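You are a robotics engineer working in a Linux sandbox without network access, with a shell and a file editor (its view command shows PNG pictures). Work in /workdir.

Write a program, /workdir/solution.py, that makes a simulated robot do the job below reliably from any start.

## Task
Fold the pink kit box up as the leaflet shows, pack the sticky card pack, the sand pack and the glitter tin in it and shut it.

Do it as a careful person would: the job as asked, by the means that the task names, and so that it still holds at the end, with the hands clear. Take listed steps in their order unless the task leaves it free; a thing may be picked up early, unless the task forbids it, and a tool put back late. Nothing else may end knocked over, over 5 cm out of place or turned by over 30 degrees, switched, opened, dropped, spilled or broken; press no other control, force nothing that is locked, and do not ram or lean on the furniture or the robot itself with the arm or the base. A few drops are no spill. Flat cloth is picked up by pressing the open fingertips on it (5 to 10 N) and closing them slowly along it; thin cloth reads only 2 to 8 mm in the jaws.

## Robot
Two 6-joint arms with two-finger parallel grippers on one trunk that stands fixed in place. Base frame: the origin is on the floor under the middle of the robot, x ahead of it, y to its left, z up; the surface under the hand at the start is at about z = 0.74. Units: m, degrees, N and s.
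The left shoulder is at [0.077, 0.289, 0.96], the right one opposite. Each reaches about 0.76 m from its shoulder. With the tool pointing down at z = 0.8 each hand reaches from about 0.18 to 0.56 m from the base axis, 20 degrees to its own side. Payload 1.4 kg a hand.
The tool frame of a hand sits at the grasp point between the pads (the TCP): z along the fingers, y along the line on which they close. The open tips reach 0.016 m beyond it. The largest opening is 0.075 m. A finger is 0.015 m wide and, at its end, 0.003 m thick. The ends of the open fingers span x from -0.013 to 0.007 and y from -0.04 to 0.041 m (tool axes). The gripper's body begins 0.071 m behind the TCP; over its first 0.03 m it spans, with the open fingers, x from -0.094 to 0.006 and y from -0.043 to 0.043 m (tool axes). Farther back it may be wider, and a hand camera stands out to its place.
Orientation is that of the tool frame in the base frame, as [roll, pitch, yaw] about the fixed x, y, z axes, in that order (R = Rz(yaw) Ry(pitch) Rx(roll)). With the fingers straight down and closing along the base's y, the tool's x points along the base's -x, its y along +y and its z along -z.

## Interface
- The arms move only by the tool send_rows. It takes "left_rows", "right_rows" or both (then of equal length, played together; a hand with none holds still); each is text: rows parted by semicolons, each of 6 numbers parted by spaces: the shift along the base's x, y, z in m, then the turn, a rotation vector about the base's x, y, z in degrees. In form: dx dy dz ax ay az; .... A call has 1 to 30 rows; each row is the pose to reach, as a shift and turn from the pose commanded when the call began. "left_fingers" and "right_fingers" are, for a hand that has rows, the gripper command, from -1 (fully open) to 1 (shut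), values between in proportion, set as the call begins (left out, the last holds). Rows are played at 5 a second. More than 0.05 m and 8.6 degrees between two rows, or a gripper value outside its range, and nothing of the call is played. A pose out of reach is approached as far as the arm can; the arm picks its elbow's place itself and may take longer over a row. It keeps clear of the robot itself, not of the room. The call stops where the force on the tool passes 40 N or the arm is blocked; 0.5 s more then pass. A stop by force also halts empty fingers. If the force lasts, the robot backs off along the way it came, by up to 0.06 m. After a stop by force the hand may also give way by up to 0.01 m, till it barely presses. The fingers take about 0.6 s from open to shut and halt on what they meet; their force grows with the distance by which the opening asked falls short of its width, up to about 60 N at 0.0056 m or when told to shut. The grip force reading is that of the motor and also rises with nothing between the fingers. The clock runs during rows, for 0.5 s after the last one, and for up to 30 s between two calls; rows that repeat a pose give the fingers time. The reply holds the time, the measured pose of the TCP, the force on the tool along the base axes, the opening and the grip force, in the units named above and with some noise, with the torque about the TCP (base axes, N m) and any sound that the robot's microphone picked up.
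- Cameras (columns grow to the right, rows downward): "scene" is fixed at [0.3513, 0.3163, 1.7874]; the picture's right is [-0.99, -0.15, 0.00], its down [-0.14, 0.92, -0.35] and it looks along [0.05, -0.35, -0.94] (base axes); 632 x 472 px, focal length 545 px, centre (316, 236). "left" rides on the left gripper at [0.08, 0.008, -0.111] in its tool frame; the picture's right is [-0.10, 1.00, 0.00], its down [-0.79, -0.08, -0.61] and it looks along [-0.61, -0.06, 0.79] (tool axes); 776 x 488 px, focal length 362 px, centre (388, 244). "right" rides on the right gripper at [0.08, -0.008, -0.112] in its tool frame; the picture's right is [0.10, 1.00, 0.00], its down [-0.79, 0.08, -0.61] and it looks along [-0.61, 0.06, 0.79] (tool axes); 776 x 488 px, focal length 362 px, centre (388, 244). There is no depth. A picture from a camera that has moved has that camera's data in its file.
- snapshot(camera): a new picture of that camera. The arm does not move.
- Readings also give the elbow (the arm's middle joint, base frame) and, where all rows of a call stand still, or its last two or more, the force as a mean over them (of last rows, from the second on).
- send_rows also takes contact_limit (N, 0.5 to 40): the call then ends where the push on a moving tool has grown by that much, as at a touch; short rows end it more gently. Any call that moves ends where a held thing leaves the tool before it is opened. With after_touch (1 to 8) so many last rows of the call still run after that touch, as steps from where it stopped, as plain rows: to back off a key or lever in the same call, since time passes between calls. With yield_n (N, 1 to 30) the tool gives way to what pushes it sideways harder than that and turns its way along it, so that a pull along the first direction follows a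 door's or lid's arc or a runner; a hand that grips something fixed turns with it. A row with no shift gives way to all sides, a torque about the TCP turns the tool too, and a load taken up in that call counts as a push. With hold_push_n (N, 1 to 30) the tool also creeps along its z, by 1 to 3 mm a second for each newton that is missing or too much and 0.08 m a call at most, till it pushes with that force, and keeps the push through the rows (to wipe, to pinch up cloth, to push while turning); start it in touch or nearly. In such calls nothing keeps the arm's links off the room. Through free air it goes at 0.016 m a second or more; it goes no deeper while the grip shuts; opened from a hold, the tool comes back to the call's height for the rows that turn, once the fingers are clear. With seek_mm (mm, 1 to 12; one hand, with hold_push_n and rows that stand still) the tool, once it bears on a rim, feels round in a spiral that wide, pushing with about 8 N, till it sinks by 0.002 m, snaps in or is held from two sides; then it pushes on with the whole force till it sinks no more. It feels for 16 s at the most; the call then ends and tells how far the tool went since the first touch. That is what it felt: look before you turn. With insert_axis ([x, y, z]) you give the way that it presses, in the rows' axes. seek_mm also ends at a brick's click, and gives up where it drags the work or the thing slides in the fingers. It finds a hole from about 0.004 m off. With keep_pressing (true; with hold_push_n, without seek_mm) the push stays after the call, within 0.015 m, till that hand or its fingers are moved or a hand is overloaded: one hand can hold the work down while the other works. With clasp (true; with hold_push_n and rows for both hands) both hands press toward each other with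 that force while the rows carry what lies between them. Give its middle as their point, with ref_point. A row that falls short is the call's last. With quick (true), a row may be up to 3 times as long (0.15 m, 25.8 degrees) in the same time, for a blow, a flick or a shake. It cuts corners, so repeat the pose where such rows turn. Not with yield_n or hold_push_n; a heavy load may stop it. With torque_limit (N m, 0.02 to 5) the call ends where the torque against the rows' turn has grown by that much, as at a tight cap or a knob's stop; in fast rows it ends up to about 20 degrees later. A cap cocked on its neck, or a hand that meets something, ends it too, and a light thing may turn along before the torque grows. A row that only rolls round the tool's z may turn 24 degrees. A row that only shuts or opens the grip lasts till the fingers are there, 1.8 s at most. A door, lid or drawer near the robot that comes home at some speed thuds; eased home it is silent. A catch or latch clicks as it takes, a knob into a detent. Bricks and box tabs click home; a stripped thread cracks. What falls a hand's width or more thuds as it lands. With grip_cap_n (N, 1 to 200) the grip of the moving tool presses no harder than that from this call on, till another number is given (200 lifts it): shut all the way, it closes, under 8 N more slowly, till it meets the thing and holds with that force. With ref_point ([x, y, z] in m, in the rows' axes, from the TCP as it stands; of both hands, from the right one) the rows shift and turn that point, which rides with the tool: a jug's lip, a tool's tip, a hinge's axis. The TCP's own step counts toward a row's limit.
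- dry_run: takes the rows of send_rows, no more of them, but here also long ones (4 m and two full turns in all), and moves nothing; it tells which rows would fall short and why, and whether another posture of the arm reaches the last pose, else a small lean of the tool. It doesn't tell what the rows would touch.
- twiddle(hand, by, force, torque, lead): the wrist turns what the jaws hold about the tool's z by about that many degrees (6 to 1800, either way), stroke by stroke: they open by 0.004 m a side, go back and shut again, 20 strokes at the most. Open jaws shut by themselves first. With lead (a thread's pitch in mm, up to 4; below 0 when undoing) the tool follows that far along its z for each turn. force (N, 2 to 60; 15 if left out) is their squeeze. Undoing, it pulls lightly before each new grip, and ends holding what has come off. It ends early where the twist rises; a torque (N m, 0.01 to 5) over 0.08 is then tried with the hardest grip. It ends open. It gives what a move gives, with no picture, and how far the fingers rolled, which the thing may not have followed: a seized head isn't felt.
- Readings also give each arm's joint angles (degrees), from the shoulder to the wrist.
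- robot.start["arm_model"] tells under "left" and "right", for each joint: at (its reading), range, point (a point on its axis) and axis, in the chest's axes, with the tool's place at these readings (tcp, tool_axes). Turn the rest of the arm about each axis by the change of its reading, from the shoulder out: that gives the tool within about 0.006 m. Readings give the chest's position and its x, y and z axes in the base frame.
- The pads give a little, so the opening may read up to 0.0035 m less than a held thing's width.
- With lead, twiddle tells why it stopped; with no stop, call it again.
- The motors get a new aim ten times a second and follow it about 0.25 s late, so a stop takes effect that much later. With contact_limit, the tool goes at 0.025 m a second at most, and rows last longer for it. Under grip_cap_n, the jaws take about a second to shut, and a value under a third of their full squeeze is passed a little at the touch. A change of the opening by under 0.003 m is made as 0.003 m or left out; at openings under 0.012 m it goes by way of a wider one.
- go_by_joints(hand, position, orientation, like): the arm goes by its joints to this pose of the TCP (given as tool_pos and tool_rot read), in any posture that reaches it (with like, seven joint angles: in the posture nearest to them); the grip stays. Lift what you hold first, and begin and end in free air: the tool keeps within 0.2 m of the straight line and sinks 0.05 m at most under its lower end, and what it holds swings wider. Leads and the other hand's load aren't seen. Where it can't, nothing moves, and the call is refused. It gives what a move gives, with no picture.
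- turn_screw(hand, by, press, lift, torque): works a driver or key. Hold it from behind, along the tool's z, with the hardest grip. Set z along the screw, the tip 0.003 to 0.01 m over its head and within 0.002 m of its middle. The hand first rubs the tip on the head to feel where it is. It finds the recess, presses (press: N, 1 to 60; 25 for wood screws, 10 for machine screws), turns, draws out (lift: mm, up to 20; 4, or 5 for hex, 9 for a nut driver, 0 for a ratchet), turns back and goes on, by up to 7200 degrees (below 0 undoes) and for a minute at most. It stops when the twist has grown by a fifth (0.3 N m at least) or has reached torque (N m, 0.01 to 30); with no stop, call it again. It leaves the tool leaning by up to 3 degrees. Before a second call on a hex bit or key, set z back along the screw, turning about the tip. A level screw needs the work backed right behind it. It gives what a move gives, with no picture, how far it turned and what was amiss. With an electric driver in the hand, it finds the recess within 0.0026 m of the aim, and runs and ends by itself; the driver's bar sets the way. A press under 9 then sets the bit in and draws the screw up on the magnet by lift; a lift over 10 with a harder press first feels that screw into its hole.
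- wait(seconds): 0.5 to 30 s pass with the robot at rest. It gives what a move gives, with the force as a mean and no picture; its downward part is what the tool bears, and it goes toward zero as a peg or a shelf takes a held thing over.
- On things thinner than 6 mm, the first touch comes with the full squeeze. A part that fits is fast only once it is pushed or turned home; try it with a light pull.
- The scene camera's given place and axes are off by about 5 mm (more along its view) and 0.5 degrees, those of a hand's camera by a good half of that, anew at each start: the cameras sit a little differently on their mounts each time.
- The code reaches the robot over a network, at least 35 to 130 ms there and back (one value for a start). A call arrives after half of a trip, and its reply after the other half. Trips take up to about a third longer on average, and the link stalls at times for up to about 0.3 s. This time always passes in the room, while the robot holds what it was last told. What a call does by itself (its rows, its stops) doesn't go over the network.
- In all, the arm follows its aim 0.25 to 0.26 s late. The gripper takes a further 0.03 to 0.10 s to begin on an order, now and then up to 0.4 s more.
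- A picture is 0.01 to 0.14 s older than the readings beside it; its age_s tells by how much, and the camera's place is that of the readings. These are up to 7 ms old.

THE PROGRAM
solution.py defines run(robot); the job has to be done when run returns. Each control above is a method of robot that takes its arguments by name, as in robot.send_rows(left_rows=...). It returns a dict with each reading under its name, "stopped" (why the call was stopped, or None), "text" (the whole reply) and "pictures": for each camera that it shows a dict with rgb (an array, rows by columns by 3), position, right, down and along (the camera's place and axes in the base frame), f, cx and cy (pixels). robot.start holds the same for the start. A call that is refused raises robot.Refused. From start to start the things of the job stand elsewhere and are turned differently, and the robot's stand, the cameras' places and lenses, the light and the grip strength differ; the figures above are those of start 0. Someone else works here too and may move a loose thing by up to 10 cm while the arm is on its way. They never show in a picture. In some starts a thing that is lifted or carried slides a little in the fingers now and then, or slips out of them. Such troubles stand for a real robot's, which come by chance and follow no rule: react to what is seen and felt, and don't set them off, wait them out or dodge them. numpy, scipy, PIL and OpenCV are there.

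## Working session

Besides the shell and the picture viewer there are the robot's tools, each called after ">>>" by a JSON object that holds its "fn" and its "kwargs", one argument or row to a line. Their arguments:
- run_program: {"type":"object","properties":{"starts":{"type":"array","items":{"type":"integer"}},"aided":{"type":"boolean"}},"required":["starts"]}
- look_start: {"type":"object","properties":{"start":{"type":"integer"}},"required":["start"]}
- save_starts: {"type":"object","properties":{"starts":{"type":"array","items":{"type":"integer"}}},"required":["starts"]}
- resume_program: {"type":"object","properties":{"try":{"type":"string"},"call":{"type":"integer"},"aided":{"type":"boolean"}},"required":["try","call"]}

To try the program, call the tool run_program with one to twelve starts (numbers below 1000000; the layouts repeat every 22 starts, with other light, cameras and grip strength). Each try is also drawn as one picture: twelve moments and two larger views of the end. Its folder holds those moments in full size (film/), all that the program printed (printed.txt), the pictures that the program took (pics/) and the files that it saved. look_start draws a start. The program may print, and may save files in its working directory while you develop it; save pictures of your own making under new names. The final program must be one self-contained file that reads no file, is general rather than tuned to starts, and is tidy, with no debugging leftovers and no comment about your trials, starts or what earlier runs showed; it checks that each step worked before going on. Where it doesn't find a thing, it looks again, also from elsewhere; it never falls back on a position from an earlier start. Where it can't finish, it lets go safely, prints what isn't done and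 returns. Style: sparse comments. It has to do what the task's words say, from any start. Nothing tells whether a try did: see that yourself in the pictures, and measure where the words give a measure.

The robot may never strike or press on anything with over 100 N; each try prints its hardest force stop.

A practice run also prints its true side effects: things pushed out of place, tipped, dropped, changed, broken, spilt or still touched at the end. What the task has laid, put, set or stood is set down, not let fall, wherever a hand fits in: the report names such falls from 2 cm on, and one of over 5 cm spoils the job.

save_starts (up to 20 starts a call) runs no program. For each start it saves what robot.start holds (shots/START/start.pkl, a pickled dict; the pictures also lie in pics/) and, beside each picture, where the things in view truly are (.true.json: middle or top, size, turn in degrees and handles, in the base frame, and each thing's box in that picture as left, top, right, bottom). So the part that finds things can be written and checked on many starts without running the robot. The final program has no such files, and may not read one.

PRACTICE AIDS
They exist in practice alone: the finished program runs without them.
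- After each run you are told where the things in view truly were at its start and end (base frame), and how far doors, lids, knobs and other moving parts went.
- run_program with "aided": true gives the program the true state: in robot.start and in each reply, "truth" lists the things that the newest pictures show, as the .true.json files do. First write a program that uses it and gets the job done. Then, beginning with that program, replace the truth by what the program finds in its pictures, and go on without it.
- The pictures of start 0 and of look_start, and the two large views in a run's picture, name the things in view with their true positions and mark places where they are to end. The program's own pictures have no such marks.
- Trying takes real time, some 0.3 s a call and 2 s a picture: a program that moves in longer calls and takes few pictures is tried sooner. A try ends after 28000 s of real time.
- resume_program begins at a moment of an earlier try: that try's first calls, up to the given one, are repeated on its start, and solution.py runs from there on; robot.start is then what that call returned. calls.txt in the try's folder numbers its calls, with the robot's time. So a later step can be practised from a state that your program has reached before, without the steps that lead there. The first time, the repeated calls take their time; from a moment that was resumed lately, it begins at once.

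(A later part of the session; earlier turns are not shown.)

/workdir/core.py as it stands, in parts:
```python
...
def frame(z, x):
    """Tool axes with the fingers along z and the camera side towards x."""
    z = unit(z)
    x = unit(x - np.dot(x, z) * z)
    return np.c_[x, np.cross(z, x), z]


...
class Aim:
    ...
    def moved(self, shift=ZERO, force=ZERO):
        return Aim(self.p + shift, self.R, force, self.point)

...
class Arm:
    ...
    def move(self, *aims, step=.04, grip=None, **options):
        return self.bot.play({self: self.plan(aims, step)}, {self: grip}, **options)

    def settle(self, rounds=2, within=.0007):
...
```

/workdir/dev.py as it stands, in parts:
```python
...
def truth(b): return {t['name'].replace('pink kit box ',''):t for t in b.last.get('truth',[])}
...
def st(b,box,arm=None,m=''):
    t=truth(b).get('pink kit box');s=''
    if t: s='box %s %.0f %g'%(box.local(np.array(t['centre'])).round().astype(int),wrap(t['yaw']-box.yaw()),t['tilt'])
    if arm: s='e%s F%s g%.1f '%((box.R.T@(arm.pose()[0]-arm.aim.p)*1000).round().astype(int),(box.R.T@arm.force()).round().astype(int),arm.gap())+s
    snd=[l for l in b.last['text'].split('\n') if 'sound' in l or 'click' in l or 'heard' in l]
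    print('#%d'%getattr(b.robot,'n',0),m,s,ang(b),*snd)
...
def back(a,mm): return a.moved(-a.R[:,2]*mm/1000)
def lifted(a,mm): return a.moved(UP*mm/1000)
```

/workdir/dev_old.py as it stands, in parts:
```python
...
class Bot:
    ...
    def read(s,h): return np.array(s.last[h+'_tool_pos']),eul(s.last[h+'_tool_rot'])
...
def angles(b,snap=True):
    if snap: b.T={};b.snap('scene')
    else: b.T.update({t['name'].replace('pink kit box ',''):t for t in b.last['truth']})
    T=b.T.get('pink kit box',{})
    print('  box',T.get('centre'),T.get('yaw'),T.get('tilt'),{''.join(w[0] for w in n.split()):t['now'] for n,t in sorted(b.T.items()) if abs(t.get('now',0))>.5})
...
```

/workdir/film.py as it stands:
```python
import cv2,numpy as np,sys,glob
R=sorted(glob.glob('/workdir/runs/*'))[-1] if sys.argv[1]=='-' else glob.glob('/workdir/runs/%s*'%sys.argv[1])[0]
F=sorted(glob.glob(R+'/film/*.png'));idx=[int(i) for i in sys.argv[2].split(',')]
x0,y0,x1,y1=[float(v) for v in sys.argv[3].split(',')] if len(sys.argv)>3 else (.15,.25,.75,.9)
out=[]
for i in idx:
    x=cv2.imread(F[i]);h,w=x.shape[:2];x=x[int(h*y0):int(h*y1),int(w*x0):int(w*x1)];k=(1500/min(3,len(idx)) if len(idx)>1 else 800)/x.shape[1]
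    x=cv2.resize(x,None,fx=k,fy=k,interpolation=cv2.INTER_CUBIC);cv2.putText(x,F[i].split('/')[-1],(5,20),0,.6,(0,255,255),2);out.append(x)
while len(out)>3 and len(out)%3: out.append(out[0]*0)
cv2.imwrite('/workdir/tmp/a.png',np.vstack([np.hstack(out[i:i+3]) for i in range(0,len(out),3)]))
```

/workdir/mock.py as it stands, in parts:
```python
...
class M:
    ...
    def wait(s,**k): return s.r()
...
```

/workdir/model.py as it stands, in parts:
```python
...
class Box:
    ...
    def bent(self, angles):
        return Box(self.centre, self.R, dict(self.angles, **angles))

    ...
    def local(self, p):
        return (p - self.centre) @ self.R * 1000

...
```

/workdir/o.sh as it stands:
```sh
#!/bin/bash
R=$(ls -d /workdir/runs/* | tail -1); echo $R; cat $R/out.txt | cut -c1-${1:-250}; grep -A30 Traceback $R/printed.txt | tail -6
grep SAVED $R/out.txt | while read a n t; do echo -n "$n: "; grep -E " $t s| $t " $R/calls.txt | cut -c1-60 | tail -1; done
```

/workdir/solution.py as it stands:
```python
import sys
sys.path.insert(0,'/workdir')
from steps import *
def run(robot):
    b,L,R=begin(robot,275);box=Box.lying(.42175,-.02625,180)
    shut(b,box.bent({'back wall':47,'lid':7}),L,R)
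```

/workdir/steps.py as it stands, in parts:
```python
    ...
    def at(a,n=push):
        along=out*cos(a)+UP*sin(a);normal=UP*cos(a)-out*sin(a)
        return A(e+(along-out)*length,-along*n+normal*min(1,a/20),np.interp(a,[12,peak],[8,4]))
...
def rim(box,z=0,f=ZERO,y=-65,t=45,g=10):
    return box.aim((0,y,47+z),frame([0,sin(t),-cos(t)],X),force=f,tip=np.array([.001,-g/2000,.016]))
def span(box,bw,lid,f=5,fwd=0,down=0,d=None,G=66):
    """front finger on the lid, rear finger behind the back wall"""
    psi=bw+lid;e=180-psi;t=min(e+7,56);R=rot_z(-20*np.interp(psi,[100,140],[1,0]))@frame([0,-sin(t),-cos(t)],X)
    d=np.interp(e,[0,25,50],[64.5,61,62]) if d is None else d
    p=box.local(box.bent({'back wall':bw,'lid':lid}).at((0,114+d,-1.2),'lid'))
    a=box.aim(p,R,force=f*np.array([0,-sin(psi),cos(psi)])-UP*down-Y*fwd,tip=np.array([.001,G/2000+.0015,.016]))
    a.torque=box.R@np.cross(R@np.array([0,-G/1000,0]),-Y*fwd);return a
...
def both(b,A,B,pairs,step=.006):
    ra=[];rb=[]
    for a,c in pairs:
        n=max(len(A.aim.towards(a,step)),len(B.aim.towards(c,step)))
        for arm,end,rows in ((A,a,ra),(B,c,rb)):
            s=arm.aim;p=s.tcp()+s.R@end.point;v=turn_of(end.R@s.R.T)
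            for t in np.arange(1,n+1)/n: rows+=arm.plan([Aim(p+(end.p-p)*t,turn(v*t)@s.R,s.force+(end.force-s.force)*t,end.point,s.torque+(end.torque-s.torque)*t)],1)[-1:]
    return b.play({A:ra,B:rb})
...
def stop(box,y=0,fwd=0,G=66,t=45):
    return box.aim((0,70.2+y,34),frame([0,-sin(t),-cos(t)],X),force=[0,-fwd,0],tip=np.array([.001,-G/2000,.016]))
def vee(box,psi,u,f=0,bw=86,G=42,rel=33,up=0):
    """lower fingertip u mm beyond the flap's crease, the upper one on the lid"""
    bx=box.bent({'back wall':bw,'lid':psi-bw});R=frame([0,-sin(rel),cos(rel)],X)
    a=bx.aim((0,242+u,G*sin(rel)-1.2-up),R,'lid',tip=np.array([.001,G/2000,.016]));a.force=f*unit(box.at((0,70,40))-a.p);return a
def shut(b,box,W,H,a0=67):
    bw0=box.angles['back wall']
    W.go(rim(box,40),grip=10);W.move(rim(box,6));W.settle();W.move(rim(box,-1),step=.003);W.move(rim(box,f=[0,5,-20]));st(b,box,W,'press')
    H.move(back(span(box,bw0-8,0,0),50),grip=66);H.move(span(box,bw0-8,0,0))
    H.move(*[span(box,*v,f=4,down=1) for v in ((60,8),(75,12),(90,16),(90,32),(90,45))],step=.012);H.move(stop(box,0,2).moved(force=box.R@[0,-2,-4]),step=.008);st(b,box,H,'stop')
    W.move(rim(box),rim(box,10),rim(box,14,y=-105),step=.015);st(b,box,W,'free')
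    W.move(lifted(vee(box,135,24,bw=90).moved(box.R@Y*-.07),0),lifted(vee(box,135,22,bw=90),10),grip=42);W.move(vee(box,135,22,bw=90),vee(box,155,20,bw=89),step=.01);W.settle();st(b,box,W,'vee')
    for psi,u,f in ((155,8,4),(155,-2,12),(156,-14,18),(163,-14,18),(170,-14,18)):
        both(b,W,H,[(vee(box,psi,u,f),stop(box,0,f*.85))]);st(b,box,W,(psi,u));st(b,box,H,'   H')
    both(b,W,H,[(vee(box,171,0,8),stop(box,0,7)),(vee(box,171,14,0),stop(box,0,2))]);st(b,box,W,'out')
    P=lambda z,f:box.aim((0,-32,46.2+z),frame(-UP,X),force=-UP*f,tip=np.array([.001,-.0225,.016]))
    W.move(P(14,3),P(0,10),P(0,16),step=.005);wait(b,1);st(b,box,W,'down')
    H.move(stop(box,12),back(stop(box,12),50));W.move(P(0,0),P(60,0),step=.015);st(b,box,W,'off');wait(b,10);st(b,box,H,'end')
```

```bash
cd /workdir; cat dev_old.py blank.py; ls runs | tail -8
```

```text
import numpy as np, pickle, cv2
from kin import *
import blank
from blank import cam,proj
np.set_printoptions(precision=1,suppress=True,linewidth=200)
Z0=.74;TR=[]
def rv(R): return np.degrees(Rot.from_matrix(R).as_rotvec())
def eul(e): return Rot.from_euler('xyz',e,degrees=True).as_matrix()
def rvm(v): return Rot.from_rotvec(np.radians(v)).as_matrix()
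def unit(v): v=np.asarray(v,float);return v/np.linalg.norm(v)
def chain(h,q,link=(0,0,0)):
    s=SIDE[h];b=np.array([.06,.3*s,.96]);P=[b];A=[np.array([0,0,-s*1.])]
    R=Rz(-s*q[0]);sh=b+R@[.02,0,0];P.append(sh);A.append(R[:,1])
    R=R@Ry(q[1]);el=sh+R@[0,0,.264+link[0]];P.append(el);A.append(R[:,1])
    R=R@Ry(q[2]-90);w1=el+R@[.245+link[1],0,.06+link[1]*.24];P.append(w1);A.append(R[:,1])
    R=R@Ry(q[3]);w=w1+R@[.074+link[2],0,0];P.append(w);A.append(s*R[:,2]);m5=w1+R@[.05,0,.03]
    R=R@Rz(s*(q[4]-90));P.append(w);A.append(-s*R[:,0]);R=R@Rx(-s*q[5])
    return np.array(P),np.array(A),w+R@[.1663,0,-.044],R@T0,m5
def grav(h,q):
    P,A,p,R,m5=chain(h,q)
    M=[(1,1.47,(P[1]+P[2])/2),(2,.98,P[2]*.5+P[3]*.5),(3,.47,m5),(4,.4,P[4]+R[:,2]*.01),(5,.7,p-R@[.035,0,.09])]
    t=np.zeros(6)
    for j,m,c in M:
        d=c-P[:j+1];t[:j+1]+=-9.81*m*(A[:j+1,0]*d[:,1]-A[:j+1,1]*d[:,0])
    return t/[1,10,5,1,1,1]
def mount(h):
    s=SIDE[h];C=Rot.from_matrix(np.array([[-.0974*s,.9952,0],[-.7873,-.0771*s,-.6118],[-.6088,-.0596*s,.791]]).T).as_matrix()
    return np.array([.0803,.0078*s,-.1119]),C
# q6 bt3 br2 link3 grav6 mt3 mr3
MEAN=np.r_[0,.65,-.1,0,0,0, 0,0,-3.3, 0,-1, -1.7,-1.4,-.5, 0,.28,.05,.44,.43,0, 0,0,0, 0,0,0]
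SD=np.r_[1,.5,.5,2,2,2.5, 10,6,3, .15,.2, .8,.8,.6, .01,.1,.1,.15,.15,.05, 2.7,2.7,2.7, .25,.25,.25]
def true_pose(h,q,x):
    _,_,p,R,_=chain(h,q+x[:6]+x[14:20]*grav(h,q),x[11:14]/1000);b=np.array([.06,.3*SIDE[h],.96]);B=rvm([x[9],x[10],0])
    return b+B@(p-b)+x[6:9]/1000,B@R
def cam_pose(h,q,x):
    p,R=true_pose(h,q,x);m,C=mount(h);return p+R@(m+x[20:23]/1000),R@rvm(x[23:26])@C
class Bot:
    def __init__(s,robot,state=None):
        s.r=robot;s.last=robot.start;s.cmd={};s.log=[]
        if 'left_tool_pos' not in s.last: s.last=robot.wait(seconds=.5)
        s.x={h:MEAN.copy() for h in SIDE};s.P={h:np.diag(SD**2) for h in SIDE};s.T={}
        for h in SIDE: s.cmd[h]=s.read(h)
        if state: s.__dict__.update(pickle.load(open(state,'rb')))
    def save(s,name): pickle.dump({k:v for k,v in s.__dict__.items() if k not in('r','last','log')},open(name,'wb'));print('saved',name,'t',s.last['time'])
    def read(s,h): return np.array(s.last[h+'_tool_pos']),eul(s.last[h+'_tool_rot'])
    def q(s,h):
        q=ik(h,*s.read(h));q1=np.delete(s.last[h+'_joint angles'],2)
        return q if q is not None and abs(q-q1).max()<1 else q1
    def pose(s,h): return true_pose(h,s.q(h),s.x[h])
    def toread(s,h,p,R):
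        a,A=np.array(p,float),R
        for i in range(3):
            q=ik(h,a,A)
            if q is None: print('unreachable',h,p);break
            b,B=true_pose(h,q,s.x[h]);a=a+p-b;A=R@B.T@A
        return a,A
    def go(s,h,p,R):
        p,R=s.toread(h,p,R)
        try:
            s.last=s.r.go_by_joints(hand=h,position=list(map(float,p)),orientation=list(map(float,Rot.from_matrix(R).as_euler('xyz',degrees=True))))
            s.cmd[h]=(np.array(p,float),R);return True
        except s.r.Refused as e: print('refused',e,margin(h,p,R));return False
    def rows(s,paths,grip={},**kw):
        n=max(map(len,paths.values()))
        for k in range(0,n,30):
            a=dict(kw)
            for h,path in paths.items():
                path=(list(path)+[path[-1]]*(n-len(path)))[k:k+30];p0,R0=s.cmd[h]
                a[h+'_rows']='; '.join('%.5f %.5f %.5f %.3f %.3f %.3f'%(*(p-p0),*rv(R@R0.T)) for p,R in path);s.cmd[h]=path[-1]
                if h in grip: a[h+'_fingers']=float(grip[h])
            s.last=s.r.send_rows(**a)
            for h in paths: TR.append((h,s.cmd[h],s.read(h),np.r_[s.last[h+'_contact_force'],s.last[h+'_moment']],s.last['stopped']))
            if s.last['stopped']:
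                print('STOP',s.last['stopped'])
                for h in paths: s.cmd[h]=s.read(h)
                return False
            t=[l for l in s.last['text'].split('\n') if 'sound' in l or 'heard' in l or 'short' in l]
            if t: print(t)
        return True
    def line(s,a,b,step=.04,turn=8):
        (p0,R0),(p1,R1)=a,b;v=rv(R1@R0.T);n=max(1,int(np.ceil(max(np.linalg.norm(p1-p0)/step,np.linalg.norm(v)/turn)-1e-6)))
        return [(p0+(p1-p0)*k/n,rvm(v*k/n)@R0) for k in range(1,n+1)]
    def path(s,h,way,step=.04,bias=0):
        out=[s.cmd[h]]
        for p,R in way:
            a,A=s.toread(h,p,R);out+=s.line(out[-1],(a+bias,A),step)
        return out[1:]
    def move(s,h,p,R,step=.04,grip=None,fix=0,**kw):
        s.rows({h:s.path(h,[(p,R)],step)},{} if grip is None else {h:grip},**kw)
        for i in range(fix):
            a,A=s.pose(h);e=p-a
            if np.linalg.norm(e)<.0007: break
            s.shift(h,e*.9)
    def shift(s,h,d,step=.02,**kw):
        p,R=s.cmd[h];return s.rows({h:s.line((p,R),(p+d,R),step)},**kw)
    def grip(s,h,g): s.rows({h:[s.cmd[h]]*3},{h:g})
    def snap(s,c):
        r=s.r.snapshot(camera=c);p=r['pictures'][c]
        if r.get('truth'): s.T.update({t['name'].replace('pink kit box ',''):t for t in r['truth']})
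        if c!='scene': p['pose']=cam_pose(c,s.q(c),s.x[c])
        s.log.append(dict(cam=c,pic=p,read={k:v for k,v in s.last.items() if k not in('pictures','text')},truth=r.get('truth'),x={h:v.copy() for h,v in s.x.items()}))
        return p
    def calib(s,h,bc,byaw):
        s.last=s.r.wait(seconds=.5);p=s.snap(h);q=s.q(h);c,C=p['pose']
        f=blank.fit_cam(dict(p,position=c,right=C[:,0],down=C[:,1],along=C[:,2]),bc,byaw);ok=abs(f['e'])<1.2
        if ok.sum()<30: print('calib failed');return
        r=lambda x:((proj(p,*cam_pose(h,q,x),f['P'][ok])[0]-f['E'][ok])*f['nn'][ok]).sum(1)
        x0=s.x[h];x=x0.copy();Pi=np.linalg.inv(s.P[h]);old=s.pose(h)[0]
        for it in range(3):
            e=r(x);J=np.array([(r(x+v*1e-2)-e)*100 for v in np.eye(len(x))]).T
            H=Pi+J.T@J/1.5**2;x=x-np.linalg.solve(H,Pi@(x-x0)+J.T@e/1.5**2)
        s.x[h]=x;s.P[h]=np.linalg.inv(H);print('calib',h,ok.sum(),'%.2f'%np.std(r(x)),(s.pose(h)[0]-old)*1000)
    def dump(s): pickle.dump(s.log,open('log.pkl','wb'))
def home(h): return np.array([0.25,0.5*SIDE[h],0.98]),DOWN
def views(h,c,B,rng,n):
    out=[]
    while len(out)<n:
        tgt=c+B@[rng.uniform(-.06,.06),rng.uniform(-.05,.15),0]
        R=Rz(rng.uniform(-110,110))@Ry(rng.uniform(-30,15))@Rx(rng.uniform(-20,20))@DOWN
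        p=tgt-R@np.array([-.28,0,.96])*rng.uniform(.25,.38)-R@[.08,0,-.111]
        if margin(h,p,R)<10 or p[2]<.8 or p[0]<.28 or p[1]*SIDE[h]<-.1: continue
        out.append((p,R))
    return sorted(out,key=lambda v:ik(h,*v)[5])
def setup(b,n=4):
    for h in SIDE: b.go(h,*home(h))
    b.snap('scene');c,yaw=truepose(b)
    b.c,b.yaw=c,yaw
    for h in SIDE:
        for v in views(h,c,Rz(yaw),np.random.default_rng(1),n):
            if b.go(h,*v): b.calib(h,c,yaw)
        b.go(h,*home(h))

PIV={'back wall':(0,69),'front wall':(0,-69),'left side':(-76.5,0),'right side':(76.5,0)}
def truepose(b):
    T=b.T['pink kit box'];c=np.array(T['centre']);c[2]=Z0;yaw=T['yaw']
    A=[(0,0)];W=[c[:2]]
    for n,v in PIV.items():
        if n in b.T: A.append(v);W.append(b.T[n]['pivot'][:2])
    A=np.array(A)/1000;W=np.array(W);c[:2]=(W-A@Rz(yaw)[:2,:2].T).mean(0)
    return c,yaw
def angles(b,snap=True):
    if snap: b.T={};b.snap('scene')
    else: b.T.update({t['name'].replace('pink kit box ',''):t for t in b.last['truth']})
    T=b.T.get('pink kit box',{})
    print('  box',T.get('centre'),T.get('yaw'),T.get('tilt'),{''.join(w[0] for w in n.split()):t['now'] for n,t in sorted(b.T.items()) if abs(t.get('now',0))>.5})
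TIP=np.array([.0015,0,.014])
def W(b,x,y,z): return b.c+Rz(b.yaw)@np.array([x,y,z])/1000
def tcp(b,v,R,tip=TIP): return W(b,*v)-R@tip
def tipat(b,h,tip=TIP):
    p,R=b.pose(h);return Rz(b.yaw).T@(p+R@tip-b.c)*1000
def show(b,h,m=''):
    a,A=b.read(h);print(m,h,'tip',tipat(b,h),'cmd-read',Rz(b.yaw).T@(b.cmd[h][0]-a)*1000,rv(b.cmd[h][1]@A.T),'F',Rz(b.yaw).T@b.last[h+'_contact_force'])
def tool(b,z,y):
    z=unit(z);y=unit(np.array(y,float)-np.dot(y,z)*z);return Rz(b.yaw)@np.c_[np.cross(y,z),y,z]
def sd(a): return np.sin(np.radians(a))
def cd(a): return np.cos(np.radians(a))
import builtins
def quiet():
    import sys;sys.stdout=open('out.txt','w',buffering=1)
def now(b,n):
    for t in b.last['truth']:
        if t['name']=='pink kit box '+n: return t['now']
def boxat(b):
    for t in b.last['truth']:
        if t['name']=='pink kit box': return Rz(b.yaw).T@(np.array(t['centre'])-b.c)*1000,t['yaw']-b.yaw,t['tilt']
def resync(b):
    b.T.update({t['name'].replace('pink kit box ',''):t for t in b.last['truth']});b.c,b.yaw=truepose(b)
def bs(b,h,v,step=.02,**kw): return b.shift(h,Rz(b.yaw)@np.array(v,float)/1000,step,**kw)
def rel(b,h,pts,grip=None,**kw):
    p,R=b.cmd[h];return b.rows({h:[(p+Rz(b.yaw)@np.array(v,float)/1000,R) for v in pts]},{} if grip is None else {h:grip},**kw)
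def F(b,h): return Rz(b.yaw).T@b.last[h+'_contact_force']
def allang(b): return {''.join(w[0] for w in t['name'].split()[3:]):t['now'] for t in b.last['truth'] if abs(t.get('now',0))>.15}
import numpy as np,cv2
from kin import *
from scipy.ndimage import map_coordinates
from scipy.optimize import least_squares
HALF=[(0,-163.4),(22,-163.4),(25,-166.4),(57,-166.4),(60,-163.4),(70.6,-163.4),(73.5,-121),(73.5,-114),(77.5,-114),(77.5,-66),(79.5,-66),(79.5,-124.1),(109.2,-124.1),(119.3,-103.8),(119.3,-66),(121.1,-66),(121.1,66),(119.3,66),(119.3,97.8),(109.2,117.6),(79.5,117.6),(79.5,66),(76.5,66),(76.5,114),(72.2,114),(72.2,119),(78,120.6),(85.8,125.3),(93.8,134.1),(101.7,146.2),(108.7,160.3),(108.7,220.3),(72.2,234.5),(72.2,242),(66.8,242),(55.4,277.8),(0,277.8)]
SLOT=[(23.8,-64.7),(23.8,-60.1),(59.9,-60.1),(59.9,-64.7)]
TOP=.0026
def outline(half=HALF):
    h=np.array(half,float);return np.vstack([h,(h*[-1,1])[::-1][1:-1]])
def samples(step=4):
    P=[];N=[];I=[];segs=list(zip(HALF[:-1],HALF[1:]))+list(zip(SLOT,SLOT[1:]+SLOT[:1]))
    for i,(a,b) in enumerate(segs):
        a=np.array(a,float);b=np.array(b,float)
        L=np.linalg.norm(b-a)
        if L<5.9 or (abs(a[0]-b[0])<.1 and 76<abs(a[0])<80): continue
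        n=max(1,int((L-4)/step));t=(b-a)/L
        for k in range(n):
            for s in (1,-1): P.append((a+t*(2+(L-4)*(k+.5)/n))*[s,1]);N.append([s*t[1],-t[0]]);I.append(i)
    P=np.array(P);N=np.array(N)
    return np.c_[P/1000,np.full(len(P),TOP)],np.c_[N,np.zeros(len(P))],np.array(I),segs
def pinkness(rgb):
    f=cv2.GaussianBlur(rgb.astype('f4'),(0,0),.8)+12
    return (f[...,0]+.6*f[...,2]-1.6*f[...,1])/f.sum(-1)
def cam(p): return np.array(p['position'],float),Rot.from_matrix(np.c_[p['right'],p['down'],p['along']]).as_matrix()
def proj(p,c,C,P):
    q=(P-c)@C;return np.c_[q[:,0]/q[:,2]*p['f']+p['cx']-.5,q[:,1]/q[:,2]*p['f']+p['cy']-.5],q[:,2]
def fit_cam(p,bc,byaw,dbg=False):
    P,N,I,_=samples();B=Rz(byaw);P=P@B.T+[bc[0],bc[1],.74];N=N@B.T
    c0,C0=cam(p);pk=pinkness(p['rgb']);g=p['rgb'].astype('f4').mean(-1)
    dark=cv2.dilate(cv2.morphologyEx((cv2.blur(g,(3,3))<85).astype('u1'),cv2.MORPH_OPEN,np.ones((7,7))),np.ones((9,9)))
    hi=np.percentile(pk[:200],90);lo=np.median(pk[(pk<hi-.05)&(g>100)])
    gb=cv2.GaussianBlur(g,(0,0),.8)+12
    m=(pk-lo)/(hi-lo)*gb/np.median(gb[pk>(hi+lo)/2])
    x=np.zeros(6)
    def pose(x): return c0+x[:3]/1000,Rot.from_rotvec(np.radians(x[3:])).as_matrix()@C0
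    for rng in [40,30,20,12,8,5,4,3]:
        c,C=pose(x);u,z=proj(p,c,C,P);T=np.cross(N,[0,0,1]);t=proj(p,c,C,P+T*.001)[0]-u;t/=np.linalg.norm(t,axis=1)[:,None]
        n=np.c_[t[:,1],-t[:,0]];n*=np.sign(((proj(p,c,C,P+N*.001)[0]-u)*n).sum(1))[:,None]
        s=np.arange(-rng-3,rng+3.1,.5);U=u[:,None]+s[None,:,None]*n[:,None]
        v=map_coordinates(m,[U[...,1],U[...,0]],order=1,cval=np.nan);d=map_coordinates(dark,[U[...,1],U[...,0]],order=0)
        gr=np.nan_to_num(v[:,4:-8]-v[:,8:-4],nan=0)*(d[:,12:]==0)*(d[:,:-12]==0)*np.isfinite(v[:,12:]+v[:,:-12]);k=np.argmax(gr-1e-3*abs(s[6:-6]),1);i=np.arange(len(k))
        ok=(gr[i,k]>.25)&(z>.03)&(k>1)&(k<gr.shape[1]-2)
        w=np.clip(gr-.6*gr[i,k][:,None],0,None)*(abs(np.arange(gr.shape[1])[None]-k[:,None])<6);off=(w*s[6:-6]).sum(1)/(w.sum(1)+1e-9)
        E=(u+off[:,None]*n)[ok];nn=n[ok];PP=P[ok]
        def res(x): return np.r_[((proj(p,*pose(x),PP)[0]-E)*nn).sum(1),x[:3]/30,x[3:]/10]
        r=least_squares(res,x,loss='cauchy',f_scale=max(.7,rng/6));x=r.x
    e=r.fun[:-6];cov=np.linalg.inv(r.jac.T@r.jac)
    return dict(x=x,pose=pose(x),n=int((abs(e)<1.5).sum()),tot=len(e),rms=np.median(abs(e)),sd=np.sqrt(np.diag(cov)),E=E,nn=nn,P=PP,e=e,I=I[ok],N=N[ok],ok=ok)
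050_start1
051_start1
052_start1
053_start1
054_start1
055_start1
056_start1
057_start1
```

```bash
cd /workdir; python3 - <<'E'
s=open('steps.py').read()
s=s.replace("bx=box.bent({'back wall':bw,'lid':psi-bw});R=frame([0,-sin(rel),cos(rel)],X)\n    a=bx.aim((0,242+u,G*sin(rel)-1.2-up),R,'lid'","bx=box.bent({'back wall':bw,'lid':psi-bw});n=G*sin(rel)-1.2-up;rel=max(rel,188-psi);R=frame([0,-sin(rel),cos(rel)],X)\n    a=bx.aim((0,242+u,n),R,'lid'")
s=s.replace("W.move(lifted(vee(box,135,24,bw=90).moved(box.R@Y*-.07),0),lifted(vee(box,135,22,bw=90),10),grip=42);W.move(vee(box,135,22,bw=90),vee(box,155,20,bw=89),step=.01)","W.move(vee(box,135,24,bw=90,up=-9).moved(box.R@Y*-.07+UP*.02),lifted(vee(box,135,22,bw=90,up=-9),20),grip=42);W.move(vee(box,135,22,bw=90,up=-9),vee(box,155,20,bw=89),step=.01)")
open('steps.py','w').write(s)
E
python3 mock.py; cat runs/057_start1/out.txt | cut -c1-200
```

```text
#281 press e[ 2  2 -3] F[  0   2 -17] g9.9 box [1 0 0] 0 0 fw=91 iw=101 lfe=90 llw=86 ls=89 l=8 lf=69 rbe=94 rfe=90 rs=89 wt=78
#284 (90, 16) e[ 4  0 -5] F[-1 -1  0] g65.8 box [0 0 0] 0 0 bw=89 fw=91 iw=101 lbe=92 lfe=90 llw=86 l=13 lf=69 rbe=94 rfe=90 wt=78
#285 (90, 54) e[-5  0 -2] F[ 2  0 -3] g66.0 box [0 0 0] 0 0 bw=91 fw=91 iw=101 lbe=93 lfe=90 llw=86 l=47 lf=69 rbe=94 rfe=90 wt=78
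#286 free e[-1  0 -2] F[ 0 -1  1] g9.2 box [1 0 0] 0 0 bw=91 fw=90 iw=101 lbe=93 lfe=90 llw=86 l=48 lf=69 rbe=94 rfe=90 wt=78
#289 low e[ 1  2 -2] F[ 0 -1 -3] g65.8 box [ 1 -6  0] 0 0 bw=91 fw=90 iw=101 lbe=93 lfe=90 llw=86 l=51 lf=69 rbe=94 rfe=90 wt=78
#293 at e[-1  1  0] F[ 0 -1  0] g0.0 box [ 1 -6  0] 0 0 bw=91 fw=90 iw=101 lbe=93 lfe=90 llw=86 l=51 lf=69 rbe=94 rfe=90 wt=78
#294 (66, 72) e[2 6 1] F[ 0 -1  2] g0.0 box [  3 -21   0] 0 0 bw=91 fw=90 iw=101 lbe=92 lfe=90 llw=86 l=44 lf=69 rbe=94 rfe=90 wt=78
#294    H e[ 4 -6  2] F[-1 -2  1] g65.8 box [  3 -21   0] 0 0 bw=91 fw=90 iw=101 lbe=92 lfe=90 llw=86 l=44 lf=69 rbe=94 rfe=90 wt=78
#295 (67, 90) e[ 3 10  3] F[0 0 2] g0.0 box [  1 -51   0] 0 0 bw=79 fw=90 iw=101 lbe=92 lfe=90 llw=86 l=36 lf=69 rbe=94 rfe=90 wt=78
#295    H e[  2 -13   7] F[-1 -2  0] g65.8 box [  1 -51   0] 0 0 bw=79 fw=90 iw=101 lbe=92 lfe=90 llw=86 l=36 lf=69 rbe=94 rfe=90 wt=78
#296 (68, 108) e[ 3 10  4] F[0 0 2] g0.0 box [  2 -92   0] 0 0 bw=58 fw=90 iw=101 lbe=92 llw=86 ls=89 l=29 lf=69 rbe=94 rs=89 wt=78
#296    H e[  1 -16  10] F[ 0 -1 -1] g65.8 box [  2 -92   0] 0 0 bw=58 fw=90 iw=101 lbe=92 llw=86 ls=89 l=29 lf=69 rbe=94 rs=89 wt=78
#297 (74, 108) e[ 2 10  6] F[0 0 2] g0.0 box [   1 -101    0] 1 0 bw=56 fw=90 iw=101 lbe=92 llw=86 ls=89 l=29 lf=69 rbe=94 rs=89 wt=78
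#297    H e[ -1 -19   9] F[ 0 -1 -1] g65.8 box [   1 -101    0] 1 0 bw=56 fw=90 iw=101 lbe=92 llw=86 ls=89 l=29 lf=69 rbe=94 rs=89 wt=78
#298 (80, 106) e[ 2 11  6] F[0 0 2] g0.0 box [   1 -108    0] 1 0 bw=54 fw=90 iw=101 lbe=92 llw=86 ls=89 l=28 lf=69 rbe=94 rs=89 wt=78
#298    H e[ -2 -21   8] F[ 0 -1 -1] g65.8 box [   1 -108    0] 1 0 bw=54 fw=90 iw=101 lbe=92 llw=86 ls=89 l=28 lf=69 rbe=94 rs=89 wt=78
#299 (83, 104) e[ 2 10  5] F[0 0 2] g0.0 box [   0 -114    0] 1 0 bw=54 fw=90 iw=101 lbe=92 llw=86 ls=89 l=28 lf=69 rbe=94 rs=89 wt=78
#299    H e[ -3 -22   8] F[ 0  0 -1] g65.8 box [   0 -114    0] 1 0 bw=54 fw=90 iw=101 lbe=92 llw=86 ls=89 l=28 lf=69 rbe=94 rs=89 wt=78
#301 out e[-9  1  1] F[ 4 -1 -2] g0.0 box [   0 -114    0] 1 0 bw=49 fw=90 iw=101 lbe=92 lfe=90 ls=89 l=27 rbe=94 rfe=90 rs=89 wt=78
#303 down e[  2  15 -14] F[0 0 2] g65.8 box [   1 -116    0] 2 0 bw=49 fw=90 iw=101 lbe=92 lfe=90 ls=89 l=27 rbe=94 rfe=90 rs=89 wt=78
#306 off e[-3  2 -2] F[1 0 2] g74.7 box [   0 -124    0] 2 0 bw=49 fw=90 iw=101 lbe=92 lfe=90 ls=89 l=27 lf=69 rbe=94 rs=89 wt=78
#307 end e[-1  3  0] F[ 0 -1 -2] g74.7 box [   0 -124    0] 2 0 bw=49 fw=90 iw=101 lbe=92 lfe=90 ls=89 l=27 lf=69 rbe=94 rs=89 wt=78MOCK ['left'] [  0. 107. 158. 123.] [6, 294]
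MOCK ['left'] [  4. 135. 162. 112.] [6, 294]
MOCK ['left'] [  4.  77. 133. 129.] [6, 300]
mock ok
```

```bash
cd /workdir; python3 - <<'E'
s=open('steps.py').read()
s=s.replace("rel=max(rel,188-psi)","rel=max(rel,188-psi+(155-psi)*.6)")
open('steps.py','w').write(s)
E
python3 mock.py
```

```text
MOCK ['left'] [  4.  77. 133. 129.] [6, 300]
mock ok
```

>>> {"fn": "resume_program", "kwargs": {
  "try": "056_start1",
  "call": 275,
  "aided": true
}}

```text
start 1: the program ran to its end; ended at 475 s after 26 calls; force stops 0; side effects: kit box lid is still touched; kit box flap is still touched; picture: runs/058_start1/film.png
truly, at the start (base frame, m): pink kit box middle [0.416, -0.038, 0.741], turned -92.0 degrees; sticky card pack middle [0.37, -0.352, 0.748], turned 7.0 degrees; pink kit box inside top [0.417, -0.038, 0.743], turned -92.0 degrees; sand pack middle [0.609, 0.262, 0.749], turned 132.0 degrees; glitter tin middle [0.383, 0.231, 0.749], turned -76.0 degrees; pink kit box right front ear middle [0.319, -0.134, 0.741], turned to -0.0 degrees (shut 90.0, open 0.0); pink kit box right side middle [0.413, -0.137, 0.741], turned to -0.0 degrees (shut 90.0, open 0.0); pink kit box front wall middle [0.324, -0.035, 0.741], turned to -0.0 degrees (shut 90.0, open 0.0); pink kit box right back ear middle [0.504, -0.139, 0.741], turned to 0.0 degrees (shut 90.0, open 0.0); pink kit box wall top middle [0.298, -0.035, 0.741], turned to -0.0 degrees (shut 90.0, open 0.0); pink kit box left front ear middle [0.324, 0.064, 0.741], turned to -0.0 degrees (shut 90.0, open 0.0); pink kit box inner wall middle [0.273, -0.034, 0.741], turned to 0.0 degrees (shut 90.0, open 0.0); pink kit box left side middle [0.419, 0.061, 0.741], turned to -0.0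 degrees (shut 90.0, open 0.0); pink kit box back wall middle [0.507, -0.04, 0.741], turned to -0.0 degrees (shut 90.0, open 0.0); pink kit box right lid wing middle [0.594, -0.132, 0.741], turned to 0.0 degrees (shut 90.0, open 0.0); pink kit box left back ear middle [0.51, 0.058, 0.741], turned to 0.0 degrees (shut 90.0, open 0.0)
truly, at the end (base frame, m): pink kit box middle [0.416, 0.056, 0.741], turned -179.0 degrees; sticky card pack middle [0.37, -0.352, 0.748], turned 7.0 degrees; pink kit box inside top [0.416, 0.054, 0.743], turned -179.0 degrees; sand pack middle [0.609, 0.262, 0.749], turned 132.0 degrees; pink kit box lid flap middle [0.416, 0.041, 0.873], turned to 130.4 degrees (shut 90.0, open 0.0); pink kit box lid middle [0.417, 0.001, 0.836], turned to 58.7 degrees (shut 90.0, open 0.0); pink kit box left lid wing middle [0.49, 0.018, 0.829], turned to 85.5 degrees (shut 90.0, open 0.0); pink kit box right lid wing middle [0.343, 0.016, 0.829], turned to 84.2 degrees (shut 90.0, open 0.0); pink kit box back wall middle [0.417, -0.023, 0.762], turned to 63.7 degrees (shut 90.0, open 0.0); pink kit box left back ear middle [0.469, -0.009, 0.764], turned to 88.4 degrees (shut 90.0, open 0.0); pink kit box right back ear middle [0.366, -0.011, 0.764], turned to 88.4 degrees (shut 90.0, open 0.0); pink kit box wall top middle [0.415, 0.122, 0.787], turned to 77.8 degrees (shut 90.0, open 0.0); pink kit box left side middle [0.493, 0.058, 0.764], turned to 88.7 degrees (shut 90.0, open 0.0); pink kit box right side middle [0.339, 0.055, 0.764], turned to 88.7 degrees (shut 90.0, open 0.0); pink kit box inner wall middle [0.415, 0.118, 0.766], turned to 101.1 degrees (shut 90.0, open 0.0); pink kit box front wall middle [0.415, 0.125, 0.764], turned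 to 89.5 degrees (shut 90.0, open 0.0)
truly, parts that move: pink kit box right front ear turns from 90 (shut) to 0 (open) degrees: -0 at the start, -0 to 90.2 on the way, 89.6 at the end; pink kit box right side turns from 90 (shut) to 0 (open) degrees: -0 at the start, -0 to 88.7 on the way, 88.7 at the end; pink kit box front wall turns from 90 (shut) to 0 (open) degrees: -0 at the start, -0 to 90.6 on the way, 89.5 at the end; pink kit box right back ear turns from 90 (shut) to 0 (open) degrees: 0 at the start, 0 to 94.4 on the way, 88.4 at the end; pink kit box wall top turns from 90 (shut) to 0 (open) degrees: -0 at the start, -0 to 77.8 on the way, 77.8 at the end; pink kit box left front ear turns from 90 (shut) to 0 (open) degrees: -0 at the start, -0 to 90.2 on the way, 89.6 at the end; pink kit box inner wall turns from 90 (shut) to 0 (open) degrees: 0 at the start, 0 to 101.1 on the way, 101.1 at the end; pink kit box left side turns from 90 (shut) to 0 (open) degrees: -0 at the start, -0 to 88.7 on the way, 88.7 at the end
```

```bash
cd /workdir; ./o.sh 170
```

```text
/workdir/runs/058_start1
#281 press e[ 2  2 -3] F[  0   2 -17] g9.9 box [0 0 0] 0 0 fw=91 iw=101 lfe=90 llw=86 ls=89 l=8 lf=69 rfe=90 rlw=84 rs=89 wt=78
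#285 stop e[-3 -2  0] F[ 1  0 -1] g66.0 box [0 0 0] 0 0 bw=91 fw=91 iw=101 lbe=93 lfe=90 llw=86 l=44 lf=69 rbe=94 rfe=90 wt=78
#286 free e[-1  0 -1] F[1 0 0] g9.2 box [ 1 -1  0] 0 0 bw=91 fw=90 iw=101 lbe=93 lfe=90 llw=86 l=44 rbe=94 rfe=90 rlw=84 wt=78
#290 vee e[ 1 -1 -3] F[-1  0  5] g42.1 box [1 9 0] -1 0 bw=91 fw=90 iw=101 lbe=92 lfe=90 llw=87 l=66 lf=69 rbe=94 rfe=90 wt=78
#291 (155, 8) e[1 8 2] F[-1  1 -3] g42.1 box [1 8 0] 0 0 bw=90 fw=90 iw=101 lbe=92 lfe=90 llw=86 l=62 lf=78 rbe=94 rlw=86 wt=78
#291    H e[-1  0 -2] F[0 0 4] g66.0 box [1 8 0] 0 0 bw=90 fw=90 iw=101 lbe=92 lfe=90 llw=86 l=62 lf=78 rbe=94 rlw=86 wt=78
#292 (155, -2) e[ 4 21  2] F[-2  4 -6] g42.3 box [3 1 0] 1 0 bw=88 fw=90 iw=101 lbe=92 lfe=90 llw=86 l=57 lf=130 rbe=94 rlw=86 wt=78
#292    H e[ 0 -5  0] F[ 0 -3  5] g66.0 box [3 1 0] 1 0 bw=88 fw=90 iw=101 lbe=92 lfe=90 llw=86 l=57 lf=130 rbe=94 rlw=86 wt=78
#293 (156, -14) e[ 5 26  7] F[-2 10 -9] g41.9 box [ 4 -5  0] 1 0 bw=80 fw=90 iw=101 lbe=92 llw=86 ls=89 l=58 lf=140 rbe=94 rlw=85 wt=78
#293    H e[ 3 -6  1] F[ 0 -8  5] g65.1 box [ 4 -5  0] 1 0 bw=80 fw=90 iw=101 lbe=92 llw=86 ls=89 l=58 lf=140 rbe=94 rlw=85 wt=78
#294 (163, -14) e[ 5 30 13] F[-2  9 -9] g41.9 box [ 4 -5  0] 1 0 bw=79 fw=90 iw=101 lbe=92 llw=86 ls=89 l=61 lf=137 rbe=94 rlw=85 wt=78
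#294    H e[ 3 -5 -1] F[-1 -7  7] g65.1 box [ 4 -5  0] 1 0 bw=79 fw=90 iw=101 lbe=92 llw=86 ls=89 l=61 lf=137 rbe=94 rlw=85 wt=78
#295 (170, -14) e[ 4 34 22] F[ -1   9 -10] g42.1 box [ 4 -5  0] 1 0 bw=79 fw=90 iw=101 lbe=92 llw=86 ls=89 l=61 lf=130 rbe=93 rlw=85 wt=78
#295    H e[ 3 -5 -1] F[-1 -7  8] g65.1 box [ 4 -5  0] 1 0 bw=79 fw=90 iw=101 lbe=92 llw=86 ls=89 l=61 lf=130 rbe=93 rlw=85 wt=78
#296 out e[-2 18 12] F[  1  -3 -10] g42.8 box [  3 -30   0] 1 0 bw=91 fw=90 iw=101 lbe=92 lfe=90 llw=86 l=58 lf=136 rbe=93 rlw=86 wt=78
#298 down e[ 1 38 20] F[  1  -5 -29] g44.6 box [  3 -24  32] 1 28 bw=86 fw=90 iw=101 lbe=89 lfe=90 llw=87 l=87 lf=140 rbe=89 rfe=90 wt=78
STOP stopped in row 8 (left hand): the held thing left the tool; the commanded pose is now the measured one []
#300 off e[0 0 0] F[0 0 0] g41.6 box [  6 -82   0] 1 0 bw=64 iw=101 lbe=88 llw=86 ls=89 l=59 lf=131 rbe=88 rlw=84 rs=89 wt=78
#301 end e[ 1  1 -1] F[0 0 1] g65.8 box [  6 -82   0] 1 0 bw=64 iw=101 lbe=88 llw=86 ls=89 l=59 lf=130 rbe=88 rlw=84 rs=89 wt=78
```

```bash
cd /workdir; ls runs/058_start1/film; python3 film.py - 9,10,11 0.2,0.2,0.8,0.9
```

```text
00_424s.png
01_424s.png
02_447s.png
03_447s.png
04_447s.png
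05_447s.png
06_475s.png
07_475s.png
08_475s.png
09_475s.png
10_475s.png
11_475s.png
```

View /workdir/runs/058_start1/film.png

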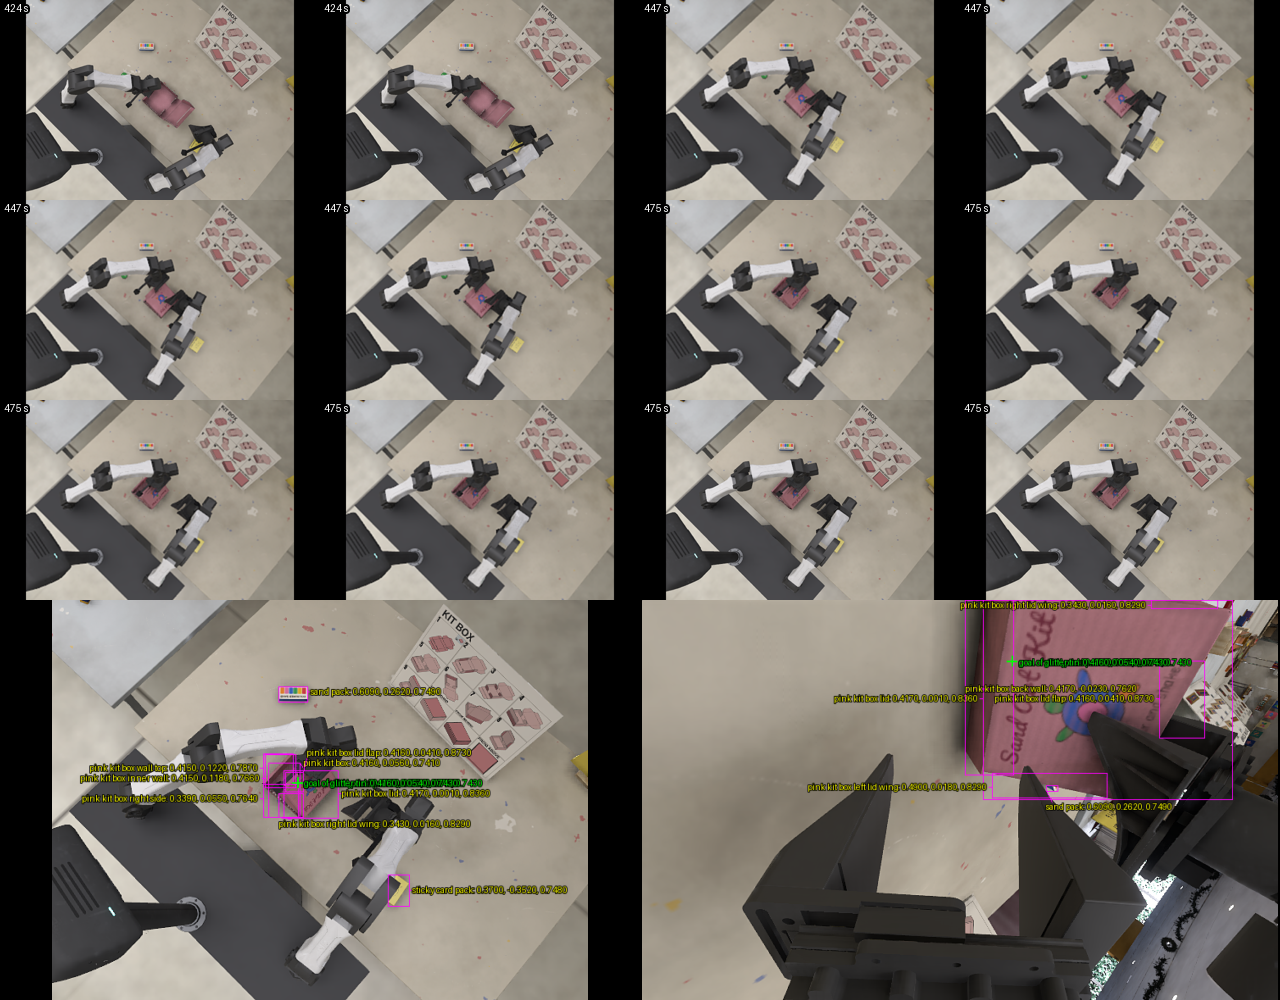

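```bash
cd /workdir; cat >> steps.py <<'E'
def shut(b,box,W,H,a0=67):
    bw0=box.angles['back wall']
    W.go(rim(box,40),grip=10);W.move(rim(box,6));W.settle();W.move(rim(box,-1),step=.003);W.move(rim(box,f=[0,5,-20]));st(b,box,W,'press')
    H.move(back(span(box,bw0-8,0,0),50),grip=66);H.move(span(box,bw0-8,0,0))
    H.move(*[span(box,*v,f=4,down=1) for v in ((60,8),(75,12),(90,16),(90,32),(90,45))],step=.012);H.move(stop(box,-6,2).moved(force=box.R@[0,-2,-4]),step=.008);st(b,box,H,'stop')
    W.move(rim(box),rim(box,10),rim(box,14,y=-105),step=.015);st(b,box,W,'free')
    W.move(vee(box,135,24,bw=90,up=-9).moved(box.R@Y*-.07+UP*.02),lifted(vee(box,135,22,bw=90,up=-9),20),grip=42);W.move(vee(box,135,22,bw=90,up=-9),vee(box,157,20,bw=89),step=.01);W.settle();st(b,box,W,'vee')
    for psi,u,f in ((157,8,2),(157,2,4),(157,-4,5),(162,-5,5),(167,-5,5)):
        bx=Box(box.at((0,box.local(np.array(truth(b)['pink kit box']['centre']))[1],0)),box.R)
        a=vee(bx,psi,u,f,bw=88);a.force=a.force-UP*2
        both(b,W,H,[(a,stop(box,-6,f))]);st(b,box,W,(psi,u));st(b,box,H,'   H')
    both(b,W,H,[(vee(bx,168,14,0).moved(force=-UP*3),stop(box,-6,1))]);st(b,box,W,'out')
    P=lambda z,f:bx.aim((0,-32,46.2+z),frame([0,sin(10),-cos(10)],X),force=-UP*f,tip=np.array([.001,-.0225,.016]))
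    W.move(P(14,3),P(0,8),P(0,14),step=.005);wait(b,3);st(b,box,W,'down')
    H.move(stop(box,12),back(stop(box,12),50));W.move(P(0,0),P(50,0),step=.015);st(b,box,W,'off');wait(b,10);st(b,box,H,'end')
E
python3 mock.py
```

```text
mock ok
```

>>> {"fn": "resume_program", "kwargs": {
  "try": "056_start1",
  "call": 275,
  "aided": true
}}

```text
start 1: the program ran to its end; ended at 474 s after 26 calls; force stops 0; side effects: none; picture: runs/059_start1/film.png
truly, at the start (base frame, m): pink kit box middle [0.416, -0.038, 0.741], turned -92.0 degrees; sticky card pack middle [0.37, -0.352, 0.748], turned 7.0 degrees; pink kit box inside top [0.417, -0.038, 0.743], turned -92.0 degrees; sand pack middle [0.609, 0.262, 0.749], turned 132.0 degrees; glitter tin middle [0.383, 0.231, 0.749], turned -76.0 degrees; pink kit box right front ear middle [0.319, -0.134, 0.741], turned to -0.0 degrees (shut 90.0, open 0.0); pink kit box right side middle [0.413, -0.137, 0.741], turned to -0.0 degrees (shut 90.0, open 0.0); pink kit box front wall middle [0.324, -0.035, 0.741], turned to -0.0 degrees (shut 90.0, open 0.0); pink kit box right back ear middle [0.504, -0.139, 0.741], turned to 0.0 degrees (shut 90.0, open 0.0); pink kit box wall top middle [0.298, -0.035, 0.741], turned to -0.0 degrees (shut 90.0, open 0.0); pink kit box left front ear middle [0.324, 0.064, 0.741], turned to -0.0 degrees (shut 90.0, open 0.0); pink kit box inner wall middle [0.273, -0.034, 0.741], turned to 0.0 degrees (shut 90.0, open 0.0); pink kit box left side middle [0.419, 0.061, 0.741], turned to -0.0 degrees (shut 90.0, open 0.0); pink kit box back wall middle [0.507, -0.04, 0.741], turned to -0.0 degrees (shut 90.0, open 0.0); pink kit box right lid wing middle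 [0.594, -0.132, 0.741], turned to 0.0 degrees (shut 90.0, open 0.0); pink kit box left back ear middle [0.51, 0.058, 0.741], turned to 0.0 degrees (shut 90.0, open 0.0)
truly, at the end (base frame, m): pink kit box middle [0.423, -0.017, 0.742], turned -180.0 degrees; sticky card pack middle [0.37, -0.352, 0.748], turned 7.0 degrees; pink kit box inside top [0.423, -0.019, 0.743], turned -180.0 degrees; sand pack middle [0.609, 0.262, 0.749], turned 132.0 degrees; glitter tin middle [0.383, 0.231, 0.749], turned -76.0 degrees; pink kit box wall top middle [0.422, 0.049, 0.787], turned to 89.0 degrees (shut 90.0, open 0.0); pink kit box lid middle [0.423, -0.025, 0.792], turned to 88.0 degrees (shut 90.0, open 0.0); pink kit box inner wall middle [0.423, 0.045, 0.764], turned to 90.1 degrees (shut 90.0, open 0.0); pink kit box front wall middle [0.422, 0.052, 0.764], turned to 89.3 degrees (shut 90.0, open 0.0); pink kit box back wall middle [0.423, -0.087, 0.764], turned to 86.7 degrees (shut 90.0, open 0.0); pink kit box right front ear middle [0.374, 0.049, 0.764], turned to 89.6 degrees (shut 90.0, open 0.0); pink kit box right back ear middle [0.372, -0.083, 0.764], turned to 89.3 degrees (shut 90.0, open 0.0); pink kit box left back ear middle [0.475, -0.083, 0.764], turned to 89.3 degrees (shut 90.0, open 0.0); pink kit box left lid wing middle [0.496, -0.02, 0.776], turned to 87.4 degrees (shut 90.0, open 0.0); pink kit box right lid wing middle [0.35, -0.021, 0.776], turned to 87.4 degrees (shut 90.0, open 0.0); pink kit box left side middle [0.5, -0.017, 0.764], turned to 89.2 degrees (shut 90.0, open 0.0)
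truly, parts that move: pink kit box right front ear turns from 90 (shut) to 0 (open) degrees: -0 at the start, -0 to 90.2 on the way, 89.6 at the end; pink kit box right side turns from 90 (shut) to 0 (open) degrees: -0 at the start, -0 to 88.7 on the way, 88.7 at the end; pink kit box front wall turns from 90 (shut) to 0 (open) degrees: -0 at the start, -0 to 90.6 on the way, 89.3 at the end; pink kit box right back ear turns from 90 (shut) to 0 (open) degrees: 0 at the start, 0 to 94.4 on the way, 89.3 at the end; pink kit box wall top turns from 90 (shut) to 0 (open) degrees: -0 at the start, -0 to 90.5 on the way, 89 at the end; pink kit box left front ear turns from 90 (shut) to 0 (open) degrees: -0 at the start, -0 to 90.2 on the way, 89.6 at the end; pink kit box inner wall turns from 90 (shut) to 0 (open) degrees: 0 at the start, 0 to 101.1 on the way, 90.1 at the end; pink kit box left side turns from 90 (shut) to 0 (open) degrees: -0 at the start, -0 to 89.2 on the way, 89.2 at the end
```

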